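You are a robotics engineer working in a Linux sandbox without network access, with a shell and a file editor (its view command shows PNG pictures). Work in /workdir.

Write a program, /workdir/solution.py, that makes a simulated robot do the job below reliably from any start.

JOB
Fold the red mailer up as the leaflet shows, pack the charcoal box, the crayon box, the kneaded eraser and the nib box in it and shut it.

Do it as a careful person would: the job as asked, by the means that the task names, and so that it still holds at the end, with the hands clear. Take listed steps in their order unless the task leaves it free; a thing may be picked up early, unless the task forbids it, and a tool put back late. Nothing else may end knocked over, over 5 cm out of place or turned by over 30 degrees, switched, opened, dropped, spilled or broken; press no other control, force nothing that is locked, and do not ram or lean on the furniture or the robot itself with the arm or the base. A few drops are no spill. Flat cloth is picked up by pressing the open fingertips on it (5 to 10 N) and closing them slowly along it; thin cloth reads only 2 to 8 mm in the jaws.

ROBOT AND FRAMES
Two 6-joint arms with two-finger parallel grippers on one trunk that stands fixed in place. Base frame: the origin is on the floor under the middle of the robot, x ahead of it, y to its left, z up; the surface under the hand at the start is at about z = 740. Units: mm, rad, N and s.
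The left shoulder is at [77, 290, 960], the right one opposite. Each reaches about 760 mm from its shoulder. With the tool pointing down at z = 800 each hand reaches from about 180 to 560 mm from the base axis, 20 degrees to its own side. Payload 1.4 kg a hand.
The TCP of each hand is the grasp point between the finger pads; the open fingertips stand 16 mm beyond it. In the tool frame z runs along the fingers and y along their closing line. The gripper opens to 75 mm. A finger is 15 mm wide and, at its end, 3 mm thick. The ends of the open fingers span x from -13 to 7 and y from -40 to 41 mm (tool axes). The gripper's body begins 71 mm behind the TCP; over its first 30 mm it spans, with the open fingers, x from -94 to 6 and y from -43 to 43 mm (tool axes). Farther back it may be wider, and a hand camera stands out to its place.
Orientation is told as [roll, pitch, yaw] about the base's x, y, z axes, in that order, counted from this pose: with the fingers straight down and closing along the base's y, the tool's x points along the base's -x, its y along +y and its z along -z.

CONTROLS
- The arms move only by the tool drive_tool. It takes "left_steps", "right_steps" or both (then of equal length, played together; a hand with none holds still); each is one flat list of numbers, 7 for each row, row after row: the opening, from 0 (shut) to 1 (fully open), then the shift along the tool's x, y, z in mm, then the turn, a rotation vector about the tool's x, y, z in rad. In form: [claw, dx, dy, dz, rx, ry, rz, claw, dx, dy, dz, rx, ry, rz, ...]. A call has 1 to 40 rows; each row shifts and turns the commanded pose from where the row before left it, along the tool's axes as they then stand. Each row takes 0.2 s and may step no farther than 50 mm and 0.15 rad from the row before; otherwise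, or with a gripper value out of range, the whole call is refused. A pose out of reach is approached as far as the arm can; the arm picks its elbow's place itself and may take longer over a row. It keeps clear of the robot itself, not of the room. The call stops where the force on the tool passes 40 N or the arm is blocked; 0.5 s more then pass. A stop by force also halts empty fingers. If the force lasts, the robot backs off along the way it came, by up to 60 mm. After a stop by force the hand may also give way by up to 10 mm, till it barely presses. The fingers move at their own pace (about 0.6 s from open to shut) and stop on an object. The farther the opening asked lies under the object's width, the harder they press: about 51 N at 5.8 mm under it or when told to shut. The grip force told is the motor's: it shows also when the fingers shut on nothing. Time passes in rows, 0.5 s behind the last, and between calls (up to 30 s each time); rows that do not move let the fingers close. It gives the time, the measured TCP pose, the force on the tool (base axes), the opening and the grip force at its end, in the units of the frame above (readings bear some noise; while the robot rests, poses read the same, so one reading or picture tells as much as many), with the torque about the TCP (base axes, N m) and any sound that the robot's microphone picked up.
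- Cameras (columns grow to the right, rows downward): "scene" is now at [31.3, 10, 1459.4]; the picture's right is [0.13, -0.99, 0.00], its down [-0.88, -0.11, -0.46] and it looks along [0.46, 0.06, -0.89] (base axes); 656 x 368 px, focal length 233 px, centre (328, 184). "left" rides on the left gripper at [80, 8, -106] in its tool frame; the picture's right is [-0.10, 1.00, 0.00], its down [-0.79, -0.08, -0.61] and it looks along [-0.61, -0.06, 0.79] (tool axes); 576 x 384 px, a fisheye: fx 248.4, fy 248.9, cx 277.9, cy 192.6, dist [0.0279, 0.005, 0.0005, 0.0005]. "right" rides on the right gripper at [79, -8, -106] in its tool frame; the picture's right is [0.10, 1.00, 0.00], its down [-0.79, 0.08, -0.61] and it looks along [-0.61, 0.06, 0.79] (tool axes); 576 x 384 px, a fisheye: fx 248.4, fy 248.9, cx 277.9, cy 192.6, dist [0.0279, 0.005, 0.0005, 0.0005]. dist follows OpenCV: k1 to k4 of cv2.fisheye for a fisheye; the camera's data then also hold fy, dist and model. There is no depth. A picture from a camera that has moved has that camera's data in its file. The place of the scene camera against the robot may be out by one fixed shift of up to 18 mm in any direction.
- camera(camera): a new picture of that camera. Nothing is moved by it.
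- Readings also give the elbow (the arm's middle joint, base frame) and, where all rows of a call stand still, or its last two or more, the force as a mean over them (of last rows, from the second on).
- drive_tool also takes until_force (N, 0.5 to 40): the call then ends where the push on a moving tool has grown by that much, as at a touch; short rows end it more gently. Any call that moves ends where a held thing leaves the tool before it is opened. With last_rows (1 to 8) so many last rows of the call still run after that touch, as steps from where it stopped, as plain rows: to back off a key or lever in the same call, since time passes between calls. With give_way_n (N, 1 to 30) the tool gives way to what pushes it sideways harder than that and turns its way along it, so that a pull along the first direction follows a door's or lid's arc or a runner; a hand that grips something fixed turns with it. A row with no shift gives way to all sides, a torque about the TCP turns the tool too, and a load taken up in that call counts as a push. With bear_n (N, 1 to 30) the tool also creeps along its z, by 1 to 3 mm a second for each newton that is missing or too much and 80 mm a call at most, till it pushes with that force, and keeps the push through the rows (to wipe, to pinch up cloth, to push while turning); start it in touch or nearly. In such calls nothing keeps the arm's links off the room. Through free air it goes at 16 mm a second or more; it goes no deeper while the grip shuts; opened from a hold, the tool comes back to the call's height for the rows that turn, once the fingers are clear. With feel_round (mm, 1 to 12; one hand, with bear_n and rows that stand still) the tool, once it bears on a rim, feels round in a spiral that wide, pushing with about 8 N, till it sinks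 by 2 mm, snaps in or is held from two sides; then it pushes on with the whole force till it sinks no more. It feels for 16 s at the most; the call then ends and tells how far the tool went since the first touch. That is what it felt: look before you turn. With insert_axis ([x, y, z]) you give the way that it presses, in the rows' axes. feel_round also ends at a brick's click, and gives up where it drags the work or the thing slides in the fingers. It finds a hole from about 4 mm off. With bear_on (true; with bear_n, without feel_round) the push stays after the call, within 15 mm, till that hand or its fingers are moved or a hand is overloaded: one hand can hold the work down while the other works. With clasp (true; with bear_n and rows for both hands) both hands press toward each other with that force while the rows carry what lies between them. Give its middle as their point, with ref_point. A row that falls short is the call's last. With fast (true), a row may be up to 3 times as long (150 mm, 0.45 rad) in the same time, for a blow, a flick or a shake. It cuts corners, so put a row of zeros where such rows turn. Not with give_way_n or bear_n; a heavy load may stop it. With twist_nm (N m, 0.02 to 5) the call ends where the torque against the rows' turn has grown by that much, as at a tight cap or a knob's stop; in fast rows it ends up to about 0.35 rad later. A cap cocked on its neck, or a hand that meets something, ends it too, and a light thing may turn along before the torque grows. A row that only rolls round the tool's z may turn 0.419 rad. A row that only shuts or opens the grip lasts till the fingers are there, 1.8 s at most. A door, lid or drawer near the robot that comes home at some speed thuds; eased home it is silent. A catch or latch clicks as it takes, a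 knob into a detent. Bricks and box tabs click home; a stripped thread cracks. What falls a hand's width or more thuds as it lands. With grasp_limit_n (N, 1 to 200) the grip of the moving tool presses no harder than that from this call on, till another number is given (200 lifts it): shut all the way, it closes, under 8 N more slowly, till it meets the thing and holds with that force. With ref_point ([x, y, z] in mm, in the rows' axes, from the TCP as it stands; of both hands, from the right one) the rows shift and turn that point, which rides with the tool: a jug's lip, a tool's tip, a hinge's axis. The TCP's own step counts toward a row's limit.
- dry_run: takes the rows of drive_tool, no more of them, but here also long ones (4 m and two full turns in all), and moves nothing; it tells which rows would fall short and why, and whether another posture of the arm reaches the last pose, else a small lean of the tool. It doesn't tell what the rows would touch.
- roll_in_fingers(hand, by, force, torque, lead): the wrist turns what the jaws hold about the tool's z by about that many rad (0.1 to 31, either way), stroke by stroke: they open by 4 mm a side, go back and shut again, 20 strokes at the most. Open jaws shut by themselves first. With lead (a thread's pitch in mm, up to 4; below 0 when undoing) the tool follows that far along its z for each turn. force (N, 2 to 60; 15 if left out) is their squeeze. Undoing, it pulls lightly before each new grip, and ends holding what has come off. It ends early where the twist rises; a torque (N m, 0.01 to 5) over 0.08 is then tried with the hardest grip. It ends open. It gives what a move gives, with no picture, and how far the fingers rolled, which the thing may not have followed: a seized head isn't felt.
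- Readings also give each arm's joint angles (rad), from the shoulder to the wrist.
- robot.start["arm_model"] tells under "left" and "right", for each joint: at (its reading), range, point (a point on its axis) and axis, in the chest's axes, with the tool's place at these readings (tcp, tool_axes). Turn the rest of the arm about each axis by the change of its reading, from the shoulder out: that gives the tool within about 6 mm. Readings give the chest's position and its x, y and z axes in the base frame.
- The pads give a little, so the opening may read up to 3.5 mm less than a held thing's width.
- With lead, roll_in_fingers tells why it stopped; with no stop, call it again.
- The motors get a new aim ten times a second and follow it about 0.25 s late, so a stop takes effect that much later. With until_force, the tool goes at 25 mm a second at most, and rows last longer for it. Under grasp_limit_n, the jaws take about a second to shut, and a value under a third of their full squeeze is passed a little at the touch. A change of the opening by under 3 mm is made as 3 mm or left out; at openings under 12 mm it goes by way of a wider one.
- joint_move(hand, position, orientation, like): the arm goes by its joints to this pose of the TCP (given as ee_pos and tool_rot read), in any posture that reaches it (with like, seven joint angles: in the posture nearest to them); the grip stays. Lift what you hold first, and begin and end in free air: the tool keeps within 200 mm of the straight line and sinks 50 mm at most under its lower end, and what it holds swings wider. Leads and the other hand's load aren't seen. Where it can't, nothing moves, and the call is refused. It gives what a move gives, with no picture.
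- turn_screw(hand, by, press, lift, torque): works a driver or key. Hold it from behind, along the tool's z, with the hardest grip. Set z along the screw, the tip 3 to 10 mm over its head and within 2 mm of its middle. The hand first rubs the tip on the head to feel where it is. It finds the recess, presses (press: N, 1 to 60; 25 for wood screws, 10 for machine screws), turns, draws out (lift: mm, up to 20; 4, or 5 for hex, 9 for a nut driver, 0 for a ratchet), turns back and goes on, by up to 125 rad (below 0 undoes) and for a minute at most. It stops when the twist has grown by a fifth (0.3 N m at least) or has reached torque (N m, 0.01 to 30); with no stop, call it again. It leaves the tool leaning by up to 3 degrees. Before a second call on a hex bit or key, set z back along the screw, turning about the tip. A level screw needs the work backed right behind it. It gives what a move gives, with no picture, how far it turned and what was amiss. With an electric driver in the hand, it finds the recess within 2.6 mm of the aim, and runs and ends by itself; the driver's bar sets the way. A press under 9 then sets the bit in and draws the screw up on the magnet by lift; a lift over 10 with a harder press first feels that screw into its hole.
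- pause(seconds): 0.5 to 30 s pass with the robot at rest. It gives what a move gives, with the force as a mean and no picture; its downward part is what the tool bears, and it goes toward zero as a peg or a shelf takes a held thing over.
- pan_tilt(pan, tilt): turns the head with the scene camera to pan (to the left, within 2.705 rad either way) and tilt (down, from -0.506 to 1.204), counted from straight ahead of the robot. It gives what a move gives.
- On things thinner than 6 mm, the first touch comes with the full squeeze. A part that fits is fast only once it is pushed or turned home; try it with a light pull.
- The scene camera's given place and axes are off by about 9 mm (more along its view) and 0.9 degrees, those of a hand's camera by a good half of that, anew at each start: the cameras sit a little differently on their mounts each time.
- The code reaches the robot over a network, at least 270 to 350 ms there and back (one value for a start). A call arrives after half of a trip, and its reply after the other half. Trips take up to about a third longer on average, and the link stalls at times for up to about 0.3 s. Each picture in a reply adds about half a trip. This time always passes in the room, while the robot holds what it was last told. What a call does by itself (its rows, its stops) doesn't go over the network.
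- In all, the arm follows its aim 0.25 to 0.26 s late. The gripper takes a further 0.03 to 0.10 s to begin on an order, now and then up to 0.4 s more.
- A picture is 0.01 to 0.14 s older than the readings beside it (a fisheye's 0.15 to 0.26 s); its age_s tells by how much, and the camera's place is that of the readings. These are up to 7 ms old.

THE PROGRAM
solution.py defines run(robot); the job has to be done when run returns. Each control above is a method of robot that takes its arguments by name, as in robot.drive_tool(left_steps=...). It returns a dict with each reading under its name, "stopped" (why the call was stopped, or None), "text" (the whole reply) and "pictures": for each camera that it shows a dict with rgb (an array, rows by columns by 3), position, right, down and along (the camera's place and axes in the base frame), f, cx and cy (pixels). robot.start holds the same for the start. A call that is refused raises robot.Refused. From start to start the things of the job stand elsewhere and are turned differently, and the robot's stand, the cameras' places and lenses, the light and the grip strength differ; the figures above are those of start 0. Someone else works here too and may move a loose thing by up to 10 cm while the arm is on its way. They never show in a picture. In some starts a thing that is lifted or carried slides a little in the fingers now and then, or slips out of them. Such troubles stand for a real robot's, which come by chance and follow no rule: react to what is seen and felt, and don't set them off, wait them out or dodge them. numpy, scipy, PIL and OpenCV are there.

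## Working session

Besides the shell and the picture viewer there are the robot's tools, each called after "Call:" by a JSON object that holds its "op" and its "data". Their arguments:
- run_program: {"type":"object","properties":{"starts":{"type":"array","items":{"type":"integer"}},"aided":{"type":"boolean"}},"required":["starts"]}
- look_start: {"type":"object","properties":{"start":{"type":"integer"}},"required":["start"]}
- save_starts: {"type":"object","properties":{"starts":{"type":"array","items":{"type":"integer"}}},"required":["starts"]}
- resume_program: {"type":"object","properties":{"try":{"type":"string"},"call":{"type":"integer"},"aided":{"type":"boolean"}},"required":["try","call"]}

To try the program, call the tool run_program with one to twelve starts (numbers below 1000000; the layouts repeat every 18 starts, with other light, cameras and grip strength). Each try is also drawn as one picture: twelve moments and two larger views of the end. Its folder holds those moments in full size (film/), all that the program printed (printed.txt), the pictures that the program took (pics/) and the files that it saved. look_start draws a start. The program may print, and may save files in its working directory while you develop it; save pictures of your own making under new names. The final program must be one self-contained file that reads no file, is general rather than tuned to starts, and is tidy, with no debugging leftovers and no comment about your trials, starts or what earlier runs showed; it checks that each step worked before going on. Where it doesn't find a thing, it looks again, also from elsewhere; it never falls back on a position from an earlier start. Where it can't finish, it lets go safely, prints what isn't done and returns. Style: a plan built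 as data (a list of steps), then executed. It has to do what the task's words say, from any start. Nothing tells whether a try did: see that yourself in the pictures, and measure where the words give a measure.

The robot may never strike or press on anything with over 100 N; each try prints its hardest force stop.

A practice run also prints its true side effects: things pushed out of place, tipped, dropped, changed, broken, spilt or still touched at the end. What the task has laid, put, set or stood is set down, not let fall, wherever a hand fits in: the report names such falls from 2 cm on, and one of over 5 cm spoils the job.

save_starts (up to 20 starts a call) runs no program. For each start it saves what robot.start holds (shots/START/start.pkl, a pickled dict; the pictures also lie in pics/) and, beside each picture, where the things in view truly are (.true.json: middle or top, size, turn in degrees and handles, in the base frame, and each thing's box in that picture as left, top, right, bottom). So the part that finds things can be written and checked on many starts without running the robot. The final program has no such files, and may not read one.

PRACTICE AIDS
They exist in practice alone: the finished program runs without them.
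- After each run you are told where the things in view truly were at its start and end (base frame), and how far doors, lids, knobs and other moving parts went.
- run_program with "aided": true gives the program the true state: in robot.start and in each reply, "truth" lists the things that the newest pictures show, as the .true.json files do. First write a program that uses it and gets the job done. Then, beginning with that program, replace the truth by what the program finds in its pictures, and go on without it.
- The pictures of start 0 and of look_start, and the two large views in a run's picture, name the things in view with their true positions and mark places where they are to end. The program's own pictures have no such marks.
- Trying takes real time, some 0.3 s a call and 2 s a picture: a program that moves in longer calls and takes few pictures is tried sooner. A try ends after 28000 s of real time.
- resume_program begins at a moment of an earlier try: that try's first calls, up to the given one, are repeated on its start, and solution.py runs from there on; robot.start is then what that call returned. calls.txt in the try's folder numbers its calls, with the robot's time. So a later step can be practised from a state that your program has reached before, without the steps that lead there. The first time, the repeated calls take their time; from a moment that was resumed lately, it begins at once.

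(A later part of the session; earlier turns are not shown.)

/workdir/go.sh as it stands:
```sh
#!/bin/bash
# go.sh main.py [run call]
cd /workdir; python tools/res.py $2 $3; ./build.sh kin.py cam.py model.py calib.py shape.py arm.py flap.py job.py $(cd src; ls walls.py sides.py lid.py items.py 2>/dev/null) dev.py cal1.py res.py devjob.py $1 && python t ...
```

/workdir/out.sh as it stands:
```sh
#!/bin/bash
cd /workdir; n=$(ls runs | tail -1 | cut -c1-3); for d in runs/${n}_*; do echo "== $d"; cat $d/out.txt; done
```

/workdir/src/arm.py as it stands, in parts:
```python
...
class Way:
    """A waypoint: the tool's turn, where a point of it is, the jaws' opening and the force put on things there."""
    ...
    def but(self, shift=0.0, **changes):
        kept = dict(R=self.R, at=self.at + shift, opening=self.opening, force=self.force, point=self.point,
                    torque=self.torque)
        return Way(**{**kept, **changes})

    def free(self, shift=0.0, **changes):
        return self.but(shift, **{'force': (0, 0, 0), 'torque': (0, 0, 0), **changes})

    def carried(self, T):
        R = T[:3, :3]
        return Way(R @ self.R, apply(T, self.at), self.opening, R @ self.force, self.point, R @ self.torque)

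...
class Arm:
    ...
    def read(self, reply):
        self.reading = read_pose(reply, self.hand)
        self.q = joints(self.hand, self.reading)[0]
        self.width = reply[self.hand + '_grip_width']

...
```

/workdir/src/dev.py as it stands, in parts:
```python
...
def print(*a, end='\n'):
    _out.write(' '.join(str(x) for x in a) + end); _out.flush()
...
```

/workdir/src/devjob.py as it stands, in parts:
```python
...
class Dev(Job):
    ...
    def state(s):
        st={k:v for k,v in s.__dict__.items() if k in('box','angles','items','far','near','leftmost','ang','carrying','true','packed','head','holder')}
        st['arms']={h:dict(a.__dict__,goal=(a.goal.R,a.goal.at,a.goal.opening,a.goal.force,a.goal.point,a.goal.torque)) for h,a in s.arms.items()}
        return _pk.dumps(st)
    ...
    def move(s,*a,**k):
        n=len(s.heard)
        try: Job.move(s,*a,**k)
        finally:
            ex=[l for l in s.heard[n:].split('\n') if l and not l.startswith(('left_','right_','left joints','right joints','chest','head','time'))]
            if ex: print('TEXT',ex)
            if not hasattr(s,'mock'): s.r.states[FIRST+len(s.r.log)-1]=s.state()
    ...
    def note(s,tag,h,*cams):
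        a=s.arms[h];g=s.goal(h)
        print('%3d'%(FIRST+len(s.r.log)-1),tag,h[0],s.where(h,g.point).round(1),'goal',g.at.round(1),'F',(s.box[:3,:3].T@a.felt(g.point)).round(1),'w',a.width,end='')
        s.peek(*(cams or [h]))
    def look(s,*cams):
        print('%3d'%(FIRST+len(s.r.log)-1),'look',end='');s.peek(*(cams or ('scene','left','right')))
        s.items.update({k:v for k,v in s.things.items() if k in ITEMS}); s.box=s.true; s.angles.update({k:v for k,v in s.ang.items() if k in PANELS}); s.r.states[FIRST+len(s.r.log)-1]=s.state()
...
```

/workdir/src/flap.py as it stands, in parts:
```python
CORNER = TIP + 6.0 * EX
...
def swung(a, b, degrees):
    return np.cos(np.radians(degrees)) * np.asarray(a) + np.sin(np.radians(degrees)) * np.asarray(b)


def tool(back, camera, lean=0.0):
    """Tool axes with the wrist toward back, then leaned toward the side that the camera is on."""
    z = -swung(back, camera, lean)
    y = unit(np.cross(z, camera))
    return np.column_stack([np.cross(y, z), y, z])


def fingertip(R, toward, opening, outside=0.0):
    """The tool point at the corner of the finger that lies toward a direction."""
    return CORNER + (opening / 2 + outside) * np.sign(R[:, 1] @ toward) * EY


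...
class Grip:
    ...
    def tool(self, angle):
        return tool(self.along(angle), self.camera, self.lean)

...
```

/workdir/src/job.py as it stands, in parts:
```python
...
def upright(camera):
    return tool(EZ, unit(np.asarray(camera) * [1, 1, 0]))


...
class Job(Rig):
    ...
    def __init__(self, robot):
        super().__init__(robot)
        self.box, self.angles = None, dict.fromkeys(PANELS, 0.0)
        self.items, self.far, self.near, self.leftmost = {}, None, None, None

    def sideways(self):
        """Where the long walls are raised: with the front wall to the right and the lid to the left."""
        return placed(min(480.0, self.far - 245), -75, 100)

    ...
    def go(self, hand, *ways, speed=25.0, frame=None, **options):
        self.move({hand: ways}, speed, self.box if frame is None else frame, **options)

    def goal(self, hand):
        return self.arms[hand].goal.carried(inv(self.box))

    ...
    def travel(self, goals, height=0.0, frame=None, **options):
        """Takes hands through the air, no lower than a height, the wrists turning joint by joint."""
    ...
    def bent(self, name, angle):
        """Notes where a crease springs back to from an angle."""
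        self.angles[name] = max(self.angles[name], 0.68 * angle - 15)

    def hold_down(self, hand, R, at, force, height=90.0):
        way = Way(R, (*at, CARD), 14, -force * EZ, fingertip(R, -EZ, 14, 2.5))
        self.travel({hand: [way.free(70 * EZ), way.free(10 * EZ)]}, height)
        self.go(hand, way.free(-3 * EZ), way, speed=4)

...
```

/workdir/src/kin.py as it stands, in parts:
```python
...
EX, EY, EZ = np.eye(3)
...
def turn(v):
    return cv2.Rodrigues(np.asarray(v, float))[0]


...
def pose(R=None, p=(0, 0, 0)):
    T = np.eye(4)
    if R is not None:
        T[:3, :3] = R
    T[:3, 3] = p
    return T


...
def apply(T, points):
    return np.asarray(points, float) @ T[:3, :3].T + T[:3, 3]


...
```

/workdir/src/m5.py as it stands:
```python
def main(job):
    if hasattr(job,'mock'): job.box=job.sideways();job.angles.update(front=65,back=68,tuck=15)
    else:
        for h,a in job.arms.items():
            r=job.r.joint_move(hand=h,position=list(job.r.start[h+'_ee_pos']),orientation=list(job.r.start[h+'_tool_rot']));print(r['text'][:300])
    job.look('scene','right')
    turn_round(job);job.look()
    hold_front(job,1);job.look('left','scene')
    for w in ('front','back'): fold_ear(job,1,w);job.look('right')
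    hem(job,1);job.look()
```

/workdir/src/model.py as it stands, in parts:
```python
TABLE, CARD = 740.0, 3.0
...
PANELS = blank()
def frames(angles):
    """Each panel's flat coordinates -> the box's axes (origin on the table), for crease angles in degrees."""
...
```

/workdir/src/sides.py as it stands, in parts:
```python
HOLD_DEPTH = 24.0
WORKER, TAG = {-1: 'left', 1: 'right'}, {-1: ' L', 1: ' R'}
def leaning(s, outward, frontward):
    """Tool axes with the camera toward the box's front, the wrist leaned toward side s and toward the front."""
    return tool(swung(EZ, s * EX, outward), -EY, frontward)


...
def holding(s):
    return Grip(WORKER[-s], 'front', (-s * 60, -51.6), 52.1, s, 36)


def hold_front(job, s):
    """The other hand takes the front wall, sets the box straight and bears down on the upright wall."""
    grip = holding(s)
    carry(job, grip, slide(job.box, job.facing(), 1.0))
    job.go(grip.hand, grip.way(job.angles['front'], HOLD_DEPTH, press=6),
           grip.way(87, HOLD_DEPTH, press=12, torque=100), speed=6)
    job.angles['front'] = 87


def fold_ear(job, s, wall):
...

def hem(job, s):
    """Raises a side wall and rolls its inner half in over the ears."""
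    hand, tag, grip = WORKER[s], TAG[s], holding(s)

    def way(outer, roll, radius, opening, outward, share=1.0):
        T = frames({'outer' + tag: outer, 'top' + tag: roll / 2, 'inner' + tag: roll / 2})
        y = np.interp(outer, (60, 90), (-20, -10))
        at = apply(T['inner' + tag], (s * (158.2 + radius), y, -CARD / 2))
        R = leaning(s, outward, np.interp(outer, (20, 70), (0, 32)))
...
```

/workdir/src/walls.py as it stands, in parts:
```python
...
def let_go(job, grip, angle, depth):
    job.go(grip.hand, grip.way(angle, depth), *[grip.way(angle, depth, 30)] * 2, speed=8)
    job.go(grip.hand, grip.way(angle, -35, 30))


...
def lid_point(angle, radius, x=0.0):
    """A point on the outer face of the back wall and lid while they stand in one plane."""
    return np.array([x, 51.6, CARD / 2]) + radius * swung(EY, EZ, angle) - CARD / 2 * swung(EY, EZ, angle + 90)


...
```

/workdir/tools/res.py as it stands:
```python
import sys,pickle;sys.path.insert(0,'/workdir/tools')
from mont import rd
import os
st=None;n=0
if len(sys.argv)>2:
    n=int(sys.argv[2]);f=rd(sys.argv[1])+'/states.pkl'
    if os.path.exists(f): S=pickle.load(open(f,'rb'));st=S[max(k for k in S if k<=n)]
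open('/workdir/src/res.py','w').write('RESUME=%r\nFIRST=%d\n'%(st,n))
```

```bash
cd /workdir && ./out.sh && python tools/mont.py last 4 0.6 -9: right
```

```text
== runs/038_start1
time_s: 228.9
left_ee_pos: [463.6, 21.0, 809.2]
left_tool_rot: [-0.847, -0.171, 0.269]
left_force: [0.6, 0.5, -0.1]
left_moment: [0.03, 0.0, -0.03]
left_grip_width: 0.0
left_grasp_force: 40.4
left_joint angles: [0.368, 0.723, 0.0, 1.857, -0.127, 1.005, 0.766]
left_elbow: [242.0, 230.0, 1158.1]
right
time_s: 230.0
left_ee_pos: [463.6, 21.0, 809.2]
left_tool_rot: [-0.847, -0.171, 0.269]
left_force: [0.7, -0.7, 0.5]
left_moment: [0.0, -0.01, -0.02]
left_grip_width: 0.0
left_grasp_force: 40.6
left_joint angles: [0.368, 0.723, 0.0, 1.857, -0.127, 1.005, 0.766]
left_elbow: [242.0, 230.0, 1158.1]
righ
 96 look  | box [128.  93.  91.] z 0.0 tilt 0 {'back': 64.8, 'front': 64.8, 'tuck': 13.7, 'back ear L': -4.9, 'back ear R': -4.9}
105 look  | box [ 1. -2.  1.] z 0.0 tilt 0 {}
112 look  | box [-1. -1. -0.] z 1.0 tilt 0 {'front': 86.8}
116 ear r [ 75.2 -36.1  24.1] goal [ 73.9 -27.8  27.3] F [-1.2 -0.5 -0.2] w 0.0  | box [-0.  1.  1.] z 1.0 tilt 0 {'front ear R': 158.6}
118 look  | box [-0.  1.  1.] z 1.0 tilt 0 {'front ear R': 84.2}
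121 ear r [78.  36.7 37.2] goal [79.6 36.  36.1] F [-1.1  1.1 -1. ] w 0.0  | box [-1.  0. -0.] z 0.0 tilt 0 {'back': 66.2, 'back ear R': 122.6}
123 look  | box [-1.  0. -0.] z 0.0 tilt 0 {'back ear R': 63.8}
129 (90, 60) r [ 62.6 -13.4  77.9] goal [ 63.4 -10.   80.4] F [-1.4  0.3 -2.8] w 44.8  | box [-2.  3. -0.] z 0.0 tilt 0 {'back ear R': 94.0, 'inner R': 14.3, 'top R': 46.4, 'outer R': 90.5, 'front ear R': 90.0}
131 (90, 95) r [ 57.2 -12.7  54.5] goal [ 56.  -10.   57.5] F [ 0.3 -0.1 -2.6] w 53.6  | box [-2.  3. -0.] z 0.0 tilt 0 {'back ear R': 92.3, 'inner R': 35.7, 'top R': 65.6, 'outer R': 87.5}
133 (90, 125) r [62.3 -9.7 36.9] goal [ 60.  -10.   37.2] F [ 1.3  0.1 -3.1] w 50.0  | box [-2.  3. -0.] z 0.0 tilt 0 {'back ear R': 88.0, 'inner R': 77.1, 'top R': 56.6}
135 (90, 150) r [66.1 -6.8 31.5] goal [ 70.6 -10.   23.3] F [ 2.   1.7 -6. ] w 38.1  | box [-2.  3. -0.] z 0.0 tilt 0 {'inner R': 92.7, 'top R': 50.8}
137 (90, 168) r [70.3 -6.2 29.9] goal [ 81.5 -10.   16.4] F [ 2.5  3.3 -8. ] w 27.4  | box [-1.  3. -0.] z 0.0 tilt 0 {'inner R': 101.9, 'top R': 45.8}
139 16 r [86.3 -6.5 28.6] goal [94.7 -8.  14. ] F [ 0.1  3.  -7.4] w 24.1  | box [-1.  3. -0.] z 0.0 tilt 0 {'inner R': 110.1, 'top R': 41.0}
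141 shut r [86.3 -6.4 28.6] goal [94.7 -8.  14. ] F [ 0.1  3.  -7.4] w 24.1  | box [-1.  3. -0.] z 0.0 tilt 0 {}
143 press r [86.9 -5.9 30. ] goal [94.7 -8.  14. ] F [ -0.3   3.8 -19. ] w 24.1  | box [-1.  3. -0.] z 0.0 tilt 0 {}
145 look  | box [-1.  4. -0.] z 0.0 tilt 0 {'back ear R': 68.2, 'inner R': 65.8, 'top R': 33.3, 'outer R': 50.0, 'front ear R': 84.2}
9
```

```bash
cd /workdir && python - <<'E'
s=open('src/sides.py').read()
a=s.index("def hem(")
s=s[:a]+'''def release_front(job, s):
    grip = holding(s)
    job.angles['front'] = job.rests['front']
    job.go(grip.hand, grip.way(job.angles['front'], HOLD_DEPTH, press=4), speed=6)
    let_go(job, grip, job.angles['front'], HOLD_DEPTH)


def brace(job, s):
    """The other hand lays a finger on each of its side's ears and bears them down, which sets both walls upright."""
    hand, R = WORKER[-s], tool(EZ, s * EX, -43)

    def way(share, press):
        T = frames({**job.angles, **{wall: job.angles[wall] + share * (91 - job.angles[wall]) for wall in WALLS}})
        a, b = [apply(T[wall + ' ear' + TAG[-s]], (-s * 132, y, 0)) for wall, y in zip(WALLS, (-91.4, 91.4))]
        return Way(R, (a + b) / 2, min(75.0, b[1] - a[1] - 5), -press * EZ, (-21, 0, -4))
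    job.travel({hand: [way(0, 0).but(35 * EZ), way(0, 0).but(10 * EZ)]}, 90)
    job.note('above', hand)
    job.go(hand, way(0, 0), way(0.1, 5), *[way(share, 4 + 11 * share) for share in (0.25, 0.4, 0.55, 0.7, 0.85, 1)],
           speed=3)
    job.angles.update(dict.fromkeys(WALLS, 90.0))
    job.note('braced', hand, hand, 'scene')


def side_way(s, outer, roll, radius, opening, outward, share=1.0):
    """The fingertip on the inner half of a side wall that is raised and rolled by these angles."""
    tag = TAG[s]
    T = frames({'outer' + tag: outer, 'top' + tag: roll / 2, 'inner' + tag: roll / 2})['inner' + tag]
    at = apply(T, (s * (158.2 + radius), np.interp(outer, (60, 90), (-20, -10)), -CARD / 2))
    R = leaning(s, outward, np.interp(outer, (20, 70), (0, 34)))
    return Way(R, at, opening, share * 110 / radius * T[:3, 2], fingertip(R, -s * EX, opening, 2.5))


def raise_side(job, s):
    """Tips the box to get a finger under a side wall, and folds that up."""
    hand, holder = WORKER[s], WORKER[-s]
    under = side_way(s, 0, 0, 68, 0, 32, 0).but(4 * EZ)
    job.travel({hand: [under.but(50 * EZ), under.but(8 * EZ)]}, 70)
    held = job.goal(holder)
    tipped = held.free().carried(pose(turn(-s * 0.04 * EY), 14 * EZ))
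    job.move({hand: [under, under, under.but(-s * 30 * EX)], holder: [held.free(), tipped]}, 5, job.box)
    job.move({hand: [side_way(s, 10, 12, 36, 0, 30, 0.2)], holder: [held.free(), held]}, 5, job.box)
    job.go(hand, *[side_way(s, *k) for k in ((35, 25, 36, 0, 20, 0.4), (62, 22, 36, 0, 8, 0.4), (88, 22, 36, 0, 0, 0.4),
                                             (65, 14, 36, 0, 8, 0), (45, 10, 36, 0, 20, 0), (28, 5, 36, 0, 25, 0))],
           speed=10)
    job.bent('outer' + TAG[s], 90)


def roll_in(job, s):
    hand, tag = WORKER[s], TAG[s]
    job.go(hand, *[side_way(s, *k) for k in ((45, 10, 36, 0, 20, 0), (65, 15, 36, 0, 8, 0.3), (88, 25, 36, 10, 0, 0.5))],
           speed=10)
    for k in ((90, 60, 37, 45, 0), (90, 95, 37, 54, 0), (90, 125, 38, 50, 0), (90, 150, 39, 38, 0), (90, 168, 40, 26, 0)):
        job.go(hand, side_way(s, *k), speed=5)
        job.angles.update({'outer' + tag: k[0], 'top' + tag: k[1] / 2, 'inner' + tag: k[1] / 2})
        job.note(str(k[:2]), hand)
    astride = Way(leaning(s, 0, 34), (s * 94.7, -10, 14), 0, point=CORNER)
    job.go(hand, *[astride.but(opening=16)] * 2, speed=3, grasp_limit_n=25)
    job.angles.update({'top' + tag: 90, 'inner' + tag: 90})
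    job.note('16', hand)
    job.go(hand, *[astride] * 4)
    job.note('shut', hand)
    job.go(hand, astride, *[astride.but(opening=36)] * 2, astride.but(70 * EZ, opening=36), grasp_limit_n=200)
'''
s=s.replace("HOLD_DEPTH = 24.0","HOLD_DEPTH, WALLS = 24.0, ('front', 'back')")
s=s.replace("    job.angles['front'] = 87","    job.rests['front'], job.angles['front'] = job.angles['front'], 87")
open('src/sides.py','w').write(s)
s=open('src/job.py').read()
s=s.replace("self.box, self.angles = None, dict.fromkeys(PANELS, 0.0)","self.box, self.angles, self.rests = None, dict.fromkeys(PANELS, 0.0), {}")
open('src/job.py','w').write(s)
s=open('src/devjob.py').read().replace("'box','angles',","'box','angles','rests',")
open('src/devjob.py','w').write(s)
open('src/m5.py','w').write('''def main(job):
    job.rests['front']=65
    release_front(job,1);job.look('scene','left')
    hold_front(job,-1);job.look('right')
    for w in ('front','back'): fold_ear(job,-1,w);job.look('left')
    raise_side(job,-1);release_front(job,-1);job.look()
    brace(job,-1)
    roll_in(job,-1);job.look()
''')
E
./go.sh m5.py 38 124
```

```text
23 card right 6 body wing R roll_in
24 card left 5 f-3 tuck roll_in
25 card left 2 f-2 inner L roll_in
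26 card right 6 body wing R roll_in
27 card right 6 body wing R roll_in
28 card left 1 f-2 inner L roll_in
29 card left 1 f-2 inner L roll_in
30 card left 0 f-2 inner L roll_in
31 card left 4 f-3 tuck roll_in
ok 31 calls 90 s
```

```bash
cd /workdir && sed -i 's/(20, 70), (0, 34)/(15, 65), (0, 38)/; s/leaning(s, 0, 34)/leaning(s, 0, 38)/' src/sides.py && ./go.sh m5.py 38 124 | grep -v card; sed -n '123,126p' runs/038_start1/calls.txt | cut -c1-60
```

```text
ok 31 calls 90 s
123 295.8 s drive_tool
124 296.1 s camera
125 298.8 s drive_tool
126 302.3 s drive_tool
```

Call:
{"op": "resume_program", "data": {"try": "038_start1", "call": 124, "aided": true}}

```text
start 1: the program ran to its end; ended at 400 s after 54 calls; force stops 0; side effects: kit box left inner is still touched; kit box right front ear is still touched; kit box right back ear is still touched; picture: runs/039_start1/film.png
truly, at the start (base frame, mm): red mailer middle [377.0, 3.0, 741.0], turned -87.0 degrees; charcoal box middle [542.0, 316.0, 748.0], turned -117.0 degrees; red mailer inside top [381.0, 3.0, 743.0], turned -87.0 degrees; crayon box middle [357.0, -305.0, 748.0], turned -44.0 degrees; kneaded eraser middle [378.0, 283.0, 748.0], turned 107.0 degrees; nib box middle [585.0, -254.0, 748.0], turned 97.0 degrees; red mailer right front ear middle [306.0, -118.0, 741.0], turned to -0.0 degrees (shut 90.0, open 0.0); red mailer left front ear middle [295.0, 117.0, 741.0], turned to -0.0 degrees (shut 90.0, open 0.0); red mailer left wall top middle [370.0, 158.0, 741.0], turned to -0.0 degrees (shut 90.0, open 0.0); red mailer left inner wall middle [368.0, 187.0, 741.0], turned to 0.0 degrees (shut 90.0, open 0.0); red mailer left outer wall middle [371.0, 128.0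, 741.0], turned to -0.0 degrees (shut 90.0, open 0.0); red mailer right outer wall middle [383.0, -122.0, 741.0], turned to -0.0 degrees (shut 90.0, open 0.0); red mailer right wall top middle [384.0, -152.0, 741.0], turned to -0.0 degrees (shut 90.0, open 0.0); red mailer right inner wall middle [386.0, -180.0, 741.0], turned to 0.0 degrees (shut 90.0, open 0.0); red mailer front wall middle [299.0, -1.0, 741.0], turned to 0.0 degrees (shut 90.0, open 0.0); red mailer left back ear middle [448.0, 124.0, 741.0], turned to 0.0 degrees (shut 90.0, open 0.0)
truly, at the end (base frame, mm): red mailer middle [439.0, -15.0, 750.0], turned -86.0 degrees; charcoal box middle [542.0, 316.0, 748.0], turned -117.0 degrees; red mailer inside top [443.0, -15.0, 751.0], turned -86.0 degrees; crayon box middle [347.0, -384.0, 748.0], turned 0.0 degrees; kneaded eraser middle [375.0, 294.0, 748.0], turned 179.0 degrees; nib box middle [546.0, -372.0, 748.0], turned 30.0 degrees; red mailer left wall top middle [433.0, 76.0, 814.0], turned to 16.5 degrees (shut 90.0, open 0.0); red mailer left inner wall middle [434.0, 65.0, 841.0], turned to 1.4 degrees (shut 90.0, open 0.0); red mailer right back ear middle [487.0, -128.0, 766.0], turned to 31.7 degrees (shut 90.0, open 0.0); red mailer right front ear middle [416.0, -120.0, 766.0], turned to 72.0 degrees (shut 90.0, open 0.0); red mailer right outer wall middle [447.0, -140.0, 741.0], turned to 4.8 degrees (shut 90.0, open 0.0); red mailer left outer wall middle [433.0, 80.0, 785.0], turned to 90.4 degrees (shut 90.0, open 0.0); red mailer left front ear middle [405.0, 75.0, 782.0], turned to 89.8 degrees (shut 90.0, open 0.0); red mailer left back ear middle [464.0, 79.0, 784.0], turned to 89.8 degrees (shut 90.0, open 0.0); red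 mailer left lid wing middle [490.0, 85.0, 862.0], turned to -1.5 degrees (shut 90.0, open 0.0); red mailer right wall top middle [449.0, -169.0, 742.0], turned to 0.4 degrees (shut 90.0, open 0.0)
truly, parts that move: red mailer right front ear turns from 90 (shut) to 0 (open) degrees: -0 at the start, -0 to 158.6 on the way, 72 at the end; red mailer left front ear turns from 90 (shut) to 0 (open) degrees: -0 at the start, -0 to 157.3 on the way, 89.8 at the end; red mailer left wall top turns from 90 (shut) to 0 (open) degrees: -0 at the start, -0 to 34.6 on the way, 16.5 at the end; red mailer left inner wall turns from 90 (shut) to 0 (open) degrees: 0 at the start, 0 to 11.2 on the way, 1.4 at the end; red mailer left outer wall turns from 90 (shut) to 0 (open) degrees: -0 at the start, -0 to 90.6 on the way, 90.4 at the end; red mailer right outer wall turns from 90 (shut) to 0 (open) degrees: -0 at the start, -0 to 11.6 on the way, 4.8 at the end; red mailer right wall top turns from 90 (shut) to 0 (open) degrees: -0 at the start, -0 to 0.4 on the way, 0.4 at the end; red mailer right inner wall turns from 90 (shut) to 0 (open) degrees: 0 at the start, 0 to 0 on the way, 0 at the end
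```

```bash
cd /workdir && ./out.sh && python tools/mont.py last 4 0.6 -12:
```

```text
== runs/039_start1
127 look  | box [ 0.  0. -0.] z 0.0 tilt 0 {'front': 64.6}
133 look  | box [ 3. -1. -0.] z 0.0 tilt 0 {'front': 86.7}
136 ear l [-74.3 -36.7  25.2] goal [-73.9 -27.8  27.3] F [ 1.4 -0.1 -0.9] w 0.0  | box [-0.  1. -0.] z 1.0 tilt 0 {'front ear L': 157.3}
138 look  | box [-0.  1. -0.] z 1.0 tilt 0 {'front ear L': 83.3}
141 ear l [-77.9  37.5  38.3] goal [-79.6  35.   35.6] F [ 1.5  1.2 -1.3] w 0.0  | box [ 0. -1. -0.] z 0.0 tilt 0 {'back': 64.0, 'back ear L': 127.9}
143 look  | box [ 0. -1. -0.] z 0.0 tilt 0 {'back ear L': 67.1}
151 look  | box [ 2.  1. -0.] z 0.0 tilt 0 {'front': 63.8, 'outer L': 40.5}
155 above r [105.9  -0.2  60.7] goal [104.9   1.5  62.7] F [-0.3  0.4  0.2] w 69.6  | box [ 0.  0. -0.] z 0.0 tilt 0 {}
157 braced r [120.2   9.2  41.1] goal [104.9   1.8  40.7] F [ -4.6  -0.4 -17.6] w 26.3  | box [-2. -2.  1.] z 19.0 tilt 11 {'back ear R': 45.0, 'outer L': 28.2, 'outer R': 11.1, 'front ear R': 72.5}
161 (90, 60) l [-96.3 -17.8  72.9] goal [-63.4 -10.   80.4] F [ 6.2  1.5 -5.7] w 44.0  | box [-3. -2.  1.] z 11.0 tilt 6 {'front ear L': 90.4, 'back ear L': 90.2, 'back ear R': 37.5, 'outer L': 90.6, 'inner L': 9.4, 'top L': 13.8, 'outer R': 5.9, 'front ear R': 68.8}
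163 (90, 95) l [-101.1  -22.9   52.4] goal [-56.  -10.   57.5] F [  6.5   4.2 -11. ] w 53.3  | box [-3. -5.  2.] z 0.0 tilt 0 {'back ear R': 30.0, 'top L': 21.2, 'outer R': 1.0, 'front ear R': 66.9}
165 (90, 125) l [-107.   -15.3   39.5] goal [-60.  -10.   37.2] F [  5.7   5.4 -13.2] w 49.6  | box [-3. -5.  2.] z 0.0 tilt 0 {'top L': 24.9}
167 (90, 150) l [-114.3  -10.3   27.7] goal [-70.6 -10.   23.3] F [  4.6   4.6 -11.3] w 37.7  | box [-3. -5.  2.] z 0.0 tilt 0 {'inner L': 4.7, 'top L': 31.7}
169 (90, 168) l [-117.9   -8.3   20.8] goal [-81.5 -10.   16.4] F [ 3.1  3.4 -8.1] w 25.2  | box [-3. -5.  3.] z 0.0 tilt 0 {}
171 16 l [-129.3   -9.2   18.7] goal [-94.7 -10.   14. ] F [ 5.1  1.2 -3.3] w 15.2  | box [-3. -5.  3.] z 0.0 tilt 0 {}
173 shut l [-120.   -10.2   16.1] goal [-94.7 -10.   14. ] F [ 3.8  1.1 -2.8] w 0.0  | box [-2. -6.  3.] z 2.0 tilt 1 {'inner L': 11.2, 'top L': 34.6}
175 look  | box [ 4. -6.  5.] z 9.0 tilt 5 {'back ear R': 31.6, 'inner L': 1.4, 'top L': 16.5, 'outer R': 4.8, 'front ear R': 72.0}
12
```

View /workdir/pics/t.png

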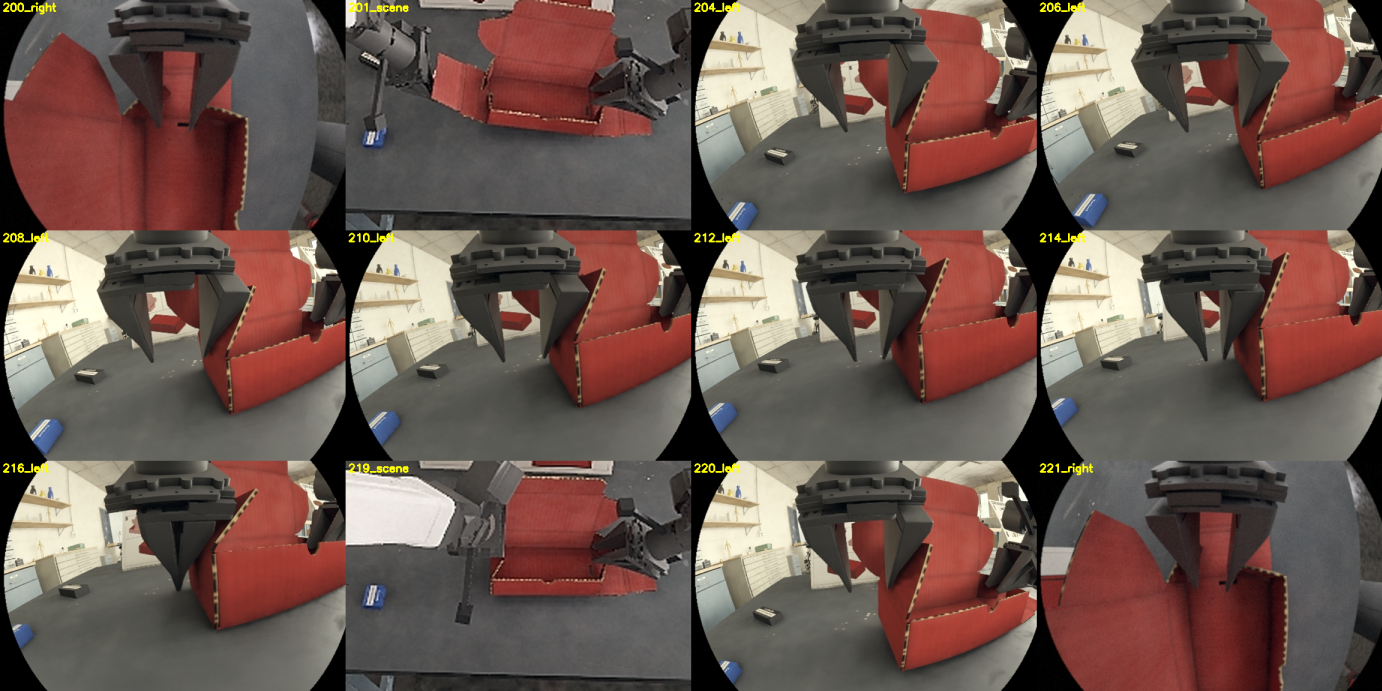

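```bash
cd /workdir && python - <<'E'
s=open('src/sides.py').read()
a=s.index("    def way(share, press):");b=s.index("    job.angles.update(dict.fromkeys(WALLS")
s=s[:a]+'''    def way(inward, upright, press):
        ears = [wall + ' ear' + TAG[-s] for wall in WALLS]
        T = frames({**{ear: job.angles[ear] + inward * (118 - job.angles[ear]) for ear in ears},
                    **{wall: job.angles[wall] + upright * (91 - job.angles[wall]) for wall in WALLS}})
        a, b = [apply(T[ear], (-s * 132, y, 0)) for ear, y in zip(ears, (-91.4, 91.4))]
        return Way(R, (a + b) / 2, min(75.0, b[1] - a[1] - 5), 3 * inward * s * EX - press * EZ, (-21, 0, -4))
    job.travel({hand: [way(0, 0, 0).but(35 * EZ), way(0, 0, 0).but(10 * EZ)]}, 90)
    job.go(hand, *[way(*k) for k in ((0, 0, 0), (0.1, 0.1, 3), (0.5, 0.25, 4), (0.85, 0.4, 5))], speed=3)
    job.note('half', hand)
    job.go(hand, *[way(*k) for k in ((1, 0.55, 7), (1, 0.7, 10), (1, 0.85, 13), (1, 1, 17))], speed=3)
'''+s[b:]
open('src/sides.py','w').write(s)
open('src/m5.py','w').write('''def main(job):
    brace(job,-1)
    roll_in(job,-1);job.look()
''')
E
./go.sh m5.py 39 154 | grep -v card
```

```text
ok 12 calls 31 s
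```

Call:
{"op": "resume_program", "data": {"try": "039_start1", "call": 154, "aided": true}}

```text
start 1: the program ran to its end; ended at 402 s after 25 calls; force stops 0; side effects: kit box right front ear is still touched; kit box flap is still touched; kit box right back ear is still touched; picture: runs/040_start1/film.png
truly, at the start (base frame, mm): red mailer middle [377.0, 3.0, 741.0], turned -87.0 degrees; charcoal box middle [542.0, 316.0, 748.0], turned -117.0 degrees; red mailer inside top [381.0, 3.0, 743.0], turned -87.0 degrees; crayon box middle [357.0, -305.0, 748.0], turned -44.0 degrees; kneaded eraser middle [378.0, 283.0, 748.0], turned 107.0 degrees; nib box middle [585.0, -254.0, 748.0], turned 97.0 degrees; red mailer right front ear middle [306.0, -118.0, 741.0], turned to -0.0 degrees (shut 90.0, open 0.0); red mailer left front ear middle [295.0, 117.0, 741.0], turned to -0.0 degrees (shut 90.0, open 0.0); red mailer left wall top middle [370.0, 158.0, 741.0], turned to -0.0 degrees (shut 90.0, open 0.0); red mailer left inner wall middle [368.0, 187.0, 741.0], turned to 0.0 degrees (shut 90.0, open 0.0); red mailer left outer wall middle [371.0, 128.0, 741.0], turned to -0.0 degrees (shut 90.0, open 0.0); red mailer right outer wall middle [383.0, -122.0, 741.0], turned to -0.0 degrees (shut 90.0, open 0.0); red mailer right wall top middle [384.0, -152.0, 741.0], turned to -0.0 degrees (shut 90.0, open 0.0); red mailer right inner wall middle [386.0, -180.0, 741.0], turned to 0.0 degrees (shut 90.0, open 0.0); red mailer front wall middle [299.0, -1.0, 741.0], turned to 0.0 degrees (shut 90.0, open 0.0); red mailer left back ear middle [448.0, 124.0, 741.0], turned to 0.0 degrees (shut 90.0, open 0.0)
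truly, at the end (base frame, mm): red mailer middle [442.0, -10.0, 742.0], turned -83.0 degrees; charcoal box middle [542.0, 316.0, 748.0], turned -117.0 degrees; red mailer inside top [446.0, -10.0, 743.0], turned -83.0 degrees; crayon box middle [347.0, -384.0, 748.0], turned 0.0 degrees; kneaded eraser middle [375.0, 294.0, 748.0], turned 179.0 degrees; nib box middle [546.0, -372.0, 748.0], turned 30.0 degrees; red mailer left inner wall middle [429.0, 97.0, 802.0], turned to 61.8 degrees (shut 90.0, open 0.0); red mailer right front ear middle [402.0, -93.0, 770.0], turned to 142.6 degrees (shut 90.0, open 0.0); red mailer left lid wing middle [478.0, 101.0, 846.0], turned to -0.9 degrees (shut 90.0, open 0.0); red mailer left wall top middle [426.0, 120.0, 787.0], turned to 40.4 degrees (shut 90.0, open 0.0); red mailer right back ear middle [482.0, -107.0, 766.0], turned to 73.8 degrees (shut 90.0, open 0.0); red mailer front wall middle [380.0, -18.0, 766.0], turned to 65.2 degrees (shut 90.0, open 0.0); red mailer left front ear middle [388.0, 81.0, 774.0], turned to 83.2 degrees (shut 90.0, open 0.0); red mailer left outer wall middle [428.0, 104.0, 763.0], turned to 51.1 degrees (shut 90.0, open 0.0); red mailer left back ear middle [458.0, 88.0, 766.0], turned to 88.7 degrees (shut 90.0, open 0.0); red mailer back wall middle [492.0, -4.0, 768.0], turned to 92.8 degrees (shut 90.0, open 0.0)
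truly, parts that move: red mailer right front ear turns from 90 (shut) to 0 (open) degrees: -0 at the start, -0 to 142.9 on the way, 142.6 at the end; red mailer left front ear turns from 90 (shut) to 0 (open) degrees: -0 at the start, -0 to 157.3 on the way, 83.2 at the end; red mailer left wall top turns from 90 (shut) to 0 (open) degrees: -0 at the start, -0 to 76.1 on the way, 40.4 at the end; red mailer left inner wall turns from 90 (shut) to 0 (open) degrees: 0 at the start, 0 to 111.4 on the way, 61.8 at the end; red mailer left outer wall turns from 90 (shut) to 0 (open) degrees: -0 at the start, -0 to 91 on the way, 51.1 at the end; red mailer right outer wall turns from 90 (shut) to 0 (open) degrees: -0 at the start, -0 to 1.7 on the way, 1 at the end; red mailer right wall top turns from 90 (shut) to 0 (open) degrees: -0 at the start, -0 to 0.1 on the way, 0.1 at the end; red mailer right inner wall turns from 90 (shut) to 0 (open) degrees: 0 at the start, 0 to 0 on the way, 0 at the end
```

```bash
cd /workdir && ./out.sh && python tools/mont.py last 4 0.6 -12:
```

```text
== runs/040_start1
156 half r [77.9 -0.8 53.3] goal [81.2 -0.4 49. ] F [-2.2  0.2 -6. ] w 51.4  | box [-2. -0.  1.] z 0.0 tilt 0 {'back': 66.5, 'front': 73.0, 'back ear R': 70.6, 'front ear R': 124.0}
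158 braced r [74.5 -0.9 48.6] goal [77.3  0.  40.7] F [ -3.8   1.2 -19.3] w 30.0  | box [-3. -0.  1.] z 0.0 tilt 0 {'back': 76.4, 'front': 82.1, 'back ear R': 66.2, 'outer L': 36.8, 'front ear R': 127.3}
162 (90, 60) l [-64.6 -15.1  76.7] goal [-63.4 -10.   80.4] F [ 1.7  0.6 -3. ] w 44.8  | box [-3. -1.  3.] z 0.0 tilt 0 {'front ear L': 94.7, 'back ear L': 92.9, 'outer L': 91.0, 'inner L': 13.7, 'top L': 47.3, 'front ear R': 131.2}
164 (90, 95) l [-54.9 -15.9  54.6] goal [-56.  -10.   57.5] F [-0.2  0.4 -3.5] w 53.6  | box [-3. -1.  3.] z 0.0 tilt 0 {'back': 79.1, 'front ear L': 89.3, 'outer L': 89.3, 'inner L': 26.5, 'top L': 69.9}
166 (90, 125) l [-65.7 -12.8  34. ] goal [-60.  -10.   37.2] F [-0.8  0.8 -3.3] w 50.0  | box [-3. -1.  3.] z 0.0 tilt 0 {'back ear L': 88.8, 'outer L': 87.4, 'inner L': 57.2, 'top L': 75.8}
168 (90, 150) l [-74.  -10.1  23.7] goal [-70.6 -10.   23.3] F [-1.4  1.1 -3.6] w 38.1  | box [-3. -1.  3.] z 0.0 tilt 0 {'inner L': 79.9, 'top L': 73.1}
170 (90, 168) l [-81.3  -9.7  19.1] goal [-81.5 -10.   16.4] F [-1.9  1.7 -3.6] w 26.3  | box [-3. -1.  3.] z 0.0 tilt 0 {'inner L': 94.0, 'top L': 71.3}
172 16 l [-95.1  -9.1  17.1] goal [-94.7 -10.   14. ] F [ 0.4  0.9 -1.7] w 15.9  | box [-3. -1.  3.] z 0.0 tilt 0 {'inner L': 101.0}
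174 shut l [-98.   -9.   16.5] goal [-94.7 -10.   14. ] F [ 0.7  0.6 -1.2] w 8.9  | box [-3. -1.  3.] z 0.0 tilt 0 {'inner L': 111.4}
176 look  | box [-1. -3.  8.] z 1.0 tilt 0 {'back': 92.8, 'front': 65.2, 'front ear L': 83.2, 'back ear R': 73.8, 'outer L': 51.1, 'inner L': 61.8, 'top L': 40.4, 'front ear R': 142.6}
12
```

View /workdir/pics/t.png

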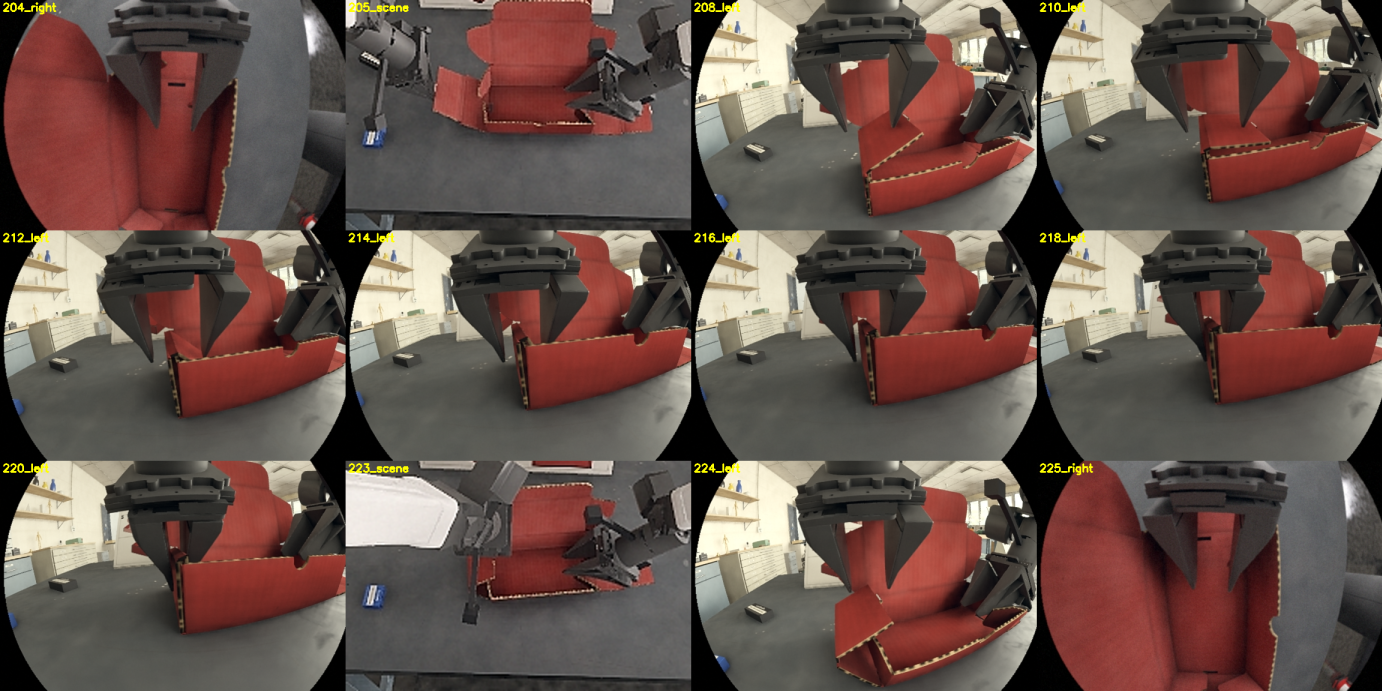

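```bash
cd /workdir && cat > src/m6.py <<'E'
def main(job):
    if hasattr(job,'mock'): job.box=job.sideways()
    else:
        for h,a in job.arms.items(): job.r.joint_move(hand=h,position=list(job.r.start[h+'_ee_pos']),orientation=list(job.r.start[h+'_tool_rot']))
    job.look('scene')
    nearer = -np.sign(job.box[0, 0]) * EX
    def way(angle, radius, slope, share=1.0):
        R = tool(swung(EY, EZ, slope), nearer, 15)
        return Way(R, lid_point(angle, radius), 0, share * 210 / radius * swung(EY, EZ, angle + 90), fingertip(R, -EY, 0, 2.5))
    job.hold_down('right', tool(swung(-EY, EZ, 43), nearer, 15), (0, -33), 20)
    under = way(0, 215, 45, 0).but(5 * EZ)
    job.travel({'left': [under.but(50 * EZ), under.but(8 * EZ)]}, 50)
    job.go('left', under, under.but(-30 * EY), way(8, 170, 45), speed=5)
    job.go('left', way(25, 160, 42), way(45, 150, 42), way(65, 125, 45), way(85, 90, 50), way(102, 65, 50),
           way(80, 55, 45, 0.3), way(40, 55, 42, 0), speed=14)
    job.note('first', 'left')
    for t in (0,0,5,15,30):
        job.go('left', way(70, 34, 42, 0), way(90, 35, 46, 0.7), way(110, 36, 52), way(128, 36, 56), way(145, 36, 60, 1.6), way(164, 36, 64, 2.2), speed=6)
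        if t: job.r.pause(seconds=t)
        job.note('held %d'%t, 'left')
        job.go('left', way(145, 38, 60, 0.7), way(125, 38, 54, 0.3), way(100, 38, 50, 0), way(70, 45, 45, 0), way(40, 55, 42, 0), speed=6)
        job.note('free', 'left');print(job.ang.get('back'))
    job.r.pause(seconds=30);job.note('later','left');print(job.ang.get('back'))
E
./go.sh m6.py | grep -v card
```

```text
ok 15 calls 67 s
```

Call:
{"op": "resume_program", "data": {"try": "034_start1", "call": 61, "aided": true}}

```text
start 1: the program ran to its end; ended at 314 s after 34 calls; force stops 0; side effects: kit box is still touched; picture: runs/041_start1/film.png
truly, at the start (base frame, mm): red mailer middle [377.0, 3.0, 741.0], turned -87.0 degrees; charcoal box middle [542.0, 316.0, 748.0], turned -117.0 degrees; red mailer inside top [381.0, 3.0, 743.0], turned -87.0 degrees; crayon box middle [357.0, -305.0, 748.0], turned -44.0 degrees; kneaded eraser middle [378.0, 283.0, 748.0], turned 107.0 degrees; nib box middle [585.0, -254.0, 748.0], turned 97.0 degrees; red mailer right front ear middle [306.0, -118.0, 741.0], turned to -0.0 degrees (shut 90.0, open 0.0); red mailer left front ear middle [295.0, 117.0, 741.0], turned to -0.0 degrees (shut 90.0, open 0.0); red mailer left wall top middle [370.0, 158.0, 741.0], turned to -0.0 degrees (shut 90.0, open 0.0); red mailer left inner wall middle [368.0, 187.0, 741.0], turned to 0.0 degrees (shut 90.0, open 0.0); red mailer left outer wall middle [371.0, 128.0, 741.0], turned to -0.0 degrees (shut 90.0, open 0.0); red mailer right outer wall middle [383.0, -122.0, 741.0], turned to -0.0 degrees (shut 90.0, open 0.0); red mailer right wall top middle [384.0, -152.0, 741.0], turned to -0.0 degrees (shut 90.0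, open 0.0); red mailer right inner wall middle [386.0, -180.0, 741.0], turned to 0.0 degrees (shut 90.0, open 0.0); red mailer front wall middle [299.0, -1.0, 741.0], turned to 0.0 degrees (shut 90.0, open 0.0); red mailer left back ear middle [448.0, 124.0, 741.0], turned to 0.0 degrees (shut 90.0, open 0.0)
truly, at the end (base frame, mm): red mailer middle [476.0, -120.0, 741.0], turned 5.0 degrees; charcoal box middle [542.0, 316.0, 748.0], turned -117.0 degrees; red mailer inside top [475.0, -116.0, 743.0], turned 5.0 degrees; crayon box middle [347.0, -384.0, 748.0], turned 0.0 degrees; kneaded eraser middle [375.0, 294.0, 748.0], turned 179.0 degrees; nib box middle [546.0, -372.0, 748.0], turned 30.0 degrees; red mailer front wall middle [482.0, -196.0, 749.0], turned to 17.7 degrees (shut 90.0, open 0.0); red mailer back wall middle [471.0, -67.0, 768.0], turned to 86.8 degrees (shut 90.0, open 0.0); red mailer lid middle [471.0, -60.0, 844.0], turned to -3.7 degrees (shut 90.0, open 0.0); red mailer left front ear middle [365.0, -205.0, 749.0], turned to 0.0 degrees (shut 90.0, open 0.0); red mailer right front ear middle [599.0, -185.0, 749.0], turned to 0.1 degrees (shut 90.0, open 0.0); red mailer left back ear middle [355.0, -72.0, 766.0], turned to -13.6 degrees (shut 90.0, open 0.0); red mailer left outer wall middle [351.0, -131.0, 742.0], turned to 0.1 degrees (shut 90.0, open 0.0); red mailer right back ear middle [587.0, -52.0, 766.0], turned to -13.6 degrees (shut 90.0, open 0.0); red mailer left lid wing middle [365.0, -69.0, 845.0], turned to 0.1 degrees (shut 90.0, open 0.0); red mailer right outer wall middle [600.0, -110.0, 742.0], turned to 0.1 degrees (shut 90.0, open 0.0)
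truly, parts that move: red mailer right front ear turns from 90 (shut) to 0 (open) degrees: -0 at the start, -0 to 0.1 on the way, 0.1 at the end; red mailer left front ear turns from 90 (shut) to 0 (open) degrees: -0 at the start, -0 to -0 on the way, 0 at the end; red mailer left wall top turns from 90 (shut) to 0 (open) degrees: -0 at the start, -0 to -0 on the way, 0 at the end; red mailer left inner wall turns from 90 (shut) to 0 (open) degrees: 0 at the start, 0 to 0 on the way, 0 at the end; red mailer left outer wall turns from 90 (shut) to 0 (open) degrees: -0 at the start, -0 to 0.4 on the way, 0.1 at the end; red mailer right outer wall turns from 90 (shut) to 0 (open) degrees: -0 at the start, -0 to 0.3 on the way, 0.1 at the end; red mailer right wall top turns from 90 (shut) to 0 (open) degrees: -0 at the start, -0 to -0 on the way, -0 at the end; red mailer right inner wall turns from 90 (shut) to 0 (open) degrees: 0 at the start, 0 to 0 on the way, 0 at the end
```

```bash
cd /workdir && ./out.sh | sed 's/goal.*F/F/; s/| box.*tilt 0//'
```

```text
== runs/041_start1
  2 look   {'tuck': 17.3}
  8 first l [ 1.2 95.1 35.8] F [-0.1  0.1  0.5] w 0.0   {'lid': 2.4, 'back': 54.2, 'front': 17.7}
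 10 held 0 l [-0.3 26.3 23.2] F [  1.3  -8.  -17.4] w 0.0   {'tuck': 15.3, 'lid': -6.0, 'back': 139.4, 'back ear L': -9.7, 'back ear R': -9.7}
 12 free l [ 0.3 95.3 35.3] F [ 0.2 -0.3 -0. ] w 0.0   {'lid': -0.9, 'back': 73.5, 'back ear L': -1.2, 'back ear R': -1.2}
73.5
 14 held 0 l [-2.5 13.9 30.4] F [  1.6  -6.5 -17.3] w 0.0   {'tuck': 12.6, 'lid': -10.6, 'back': 143.1, 'back ear L': -18.1, 'back ear R': -18.1}
 16 free l [-0.4 95.8 35.4] F [-0.3  0.3  0.2] w 0.0   {'lid': -0.7, 'back': 79.9, 'back ear L': -6.1, 'back ear R': -6.1}
79.9
 19 held 5 l [-2.7 11.2 31. ] F [  1.4  -5.8 -17. ] w 0.0   {'tuck': 11.0, 'lid': -13.0, 'back': 145.1, 'back ear L': -24.6, 'back ear R': -24.6}
 21 free l [-0.2 95.6 35.4] F [-0.  -0.1 -0.1] w 0.0   {'lid': -1.3, 'back': 85.4, 'back ear L': -10.9, 'back ear R': -10.9}
85.4
 24 held 15 l [-3.5 11.9 29.7] F [  1.6  -6.  -16.9] w 0.0   {'lid': -14.3, 'back': 146.1, 'back ear L': -27.6, 'back ear R': -27.6}
 26 free l [-2.2 96.4 33.6] F [-0.   0.2  0.5] w 0.0   {'lid': -2.9, 'back': 86.4, 'back ear L': -13.4, 'back ear R': -13.4}
86.4
 29 held 30 l [-3.8 10.7 29.7] F [  1.2  -5.2 -16.4] w 0.0   {'lid': -15.1, 'back': 146.6, 'back ear L': -27.9, 'back ear R': -27.9}
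 31 free l [-2.5 96.6 32.8] F [-0.3  0.6  0.3] w 0.0   {'lid': -3.8, 'back': 86.8, 'back ear L': -13.6, 'back ear R': -13.6}
86.8
 33 later l [-2.5 96.6 32.8] F [-0.3  0.6  0.3] w 0.0   {}
86.8
```

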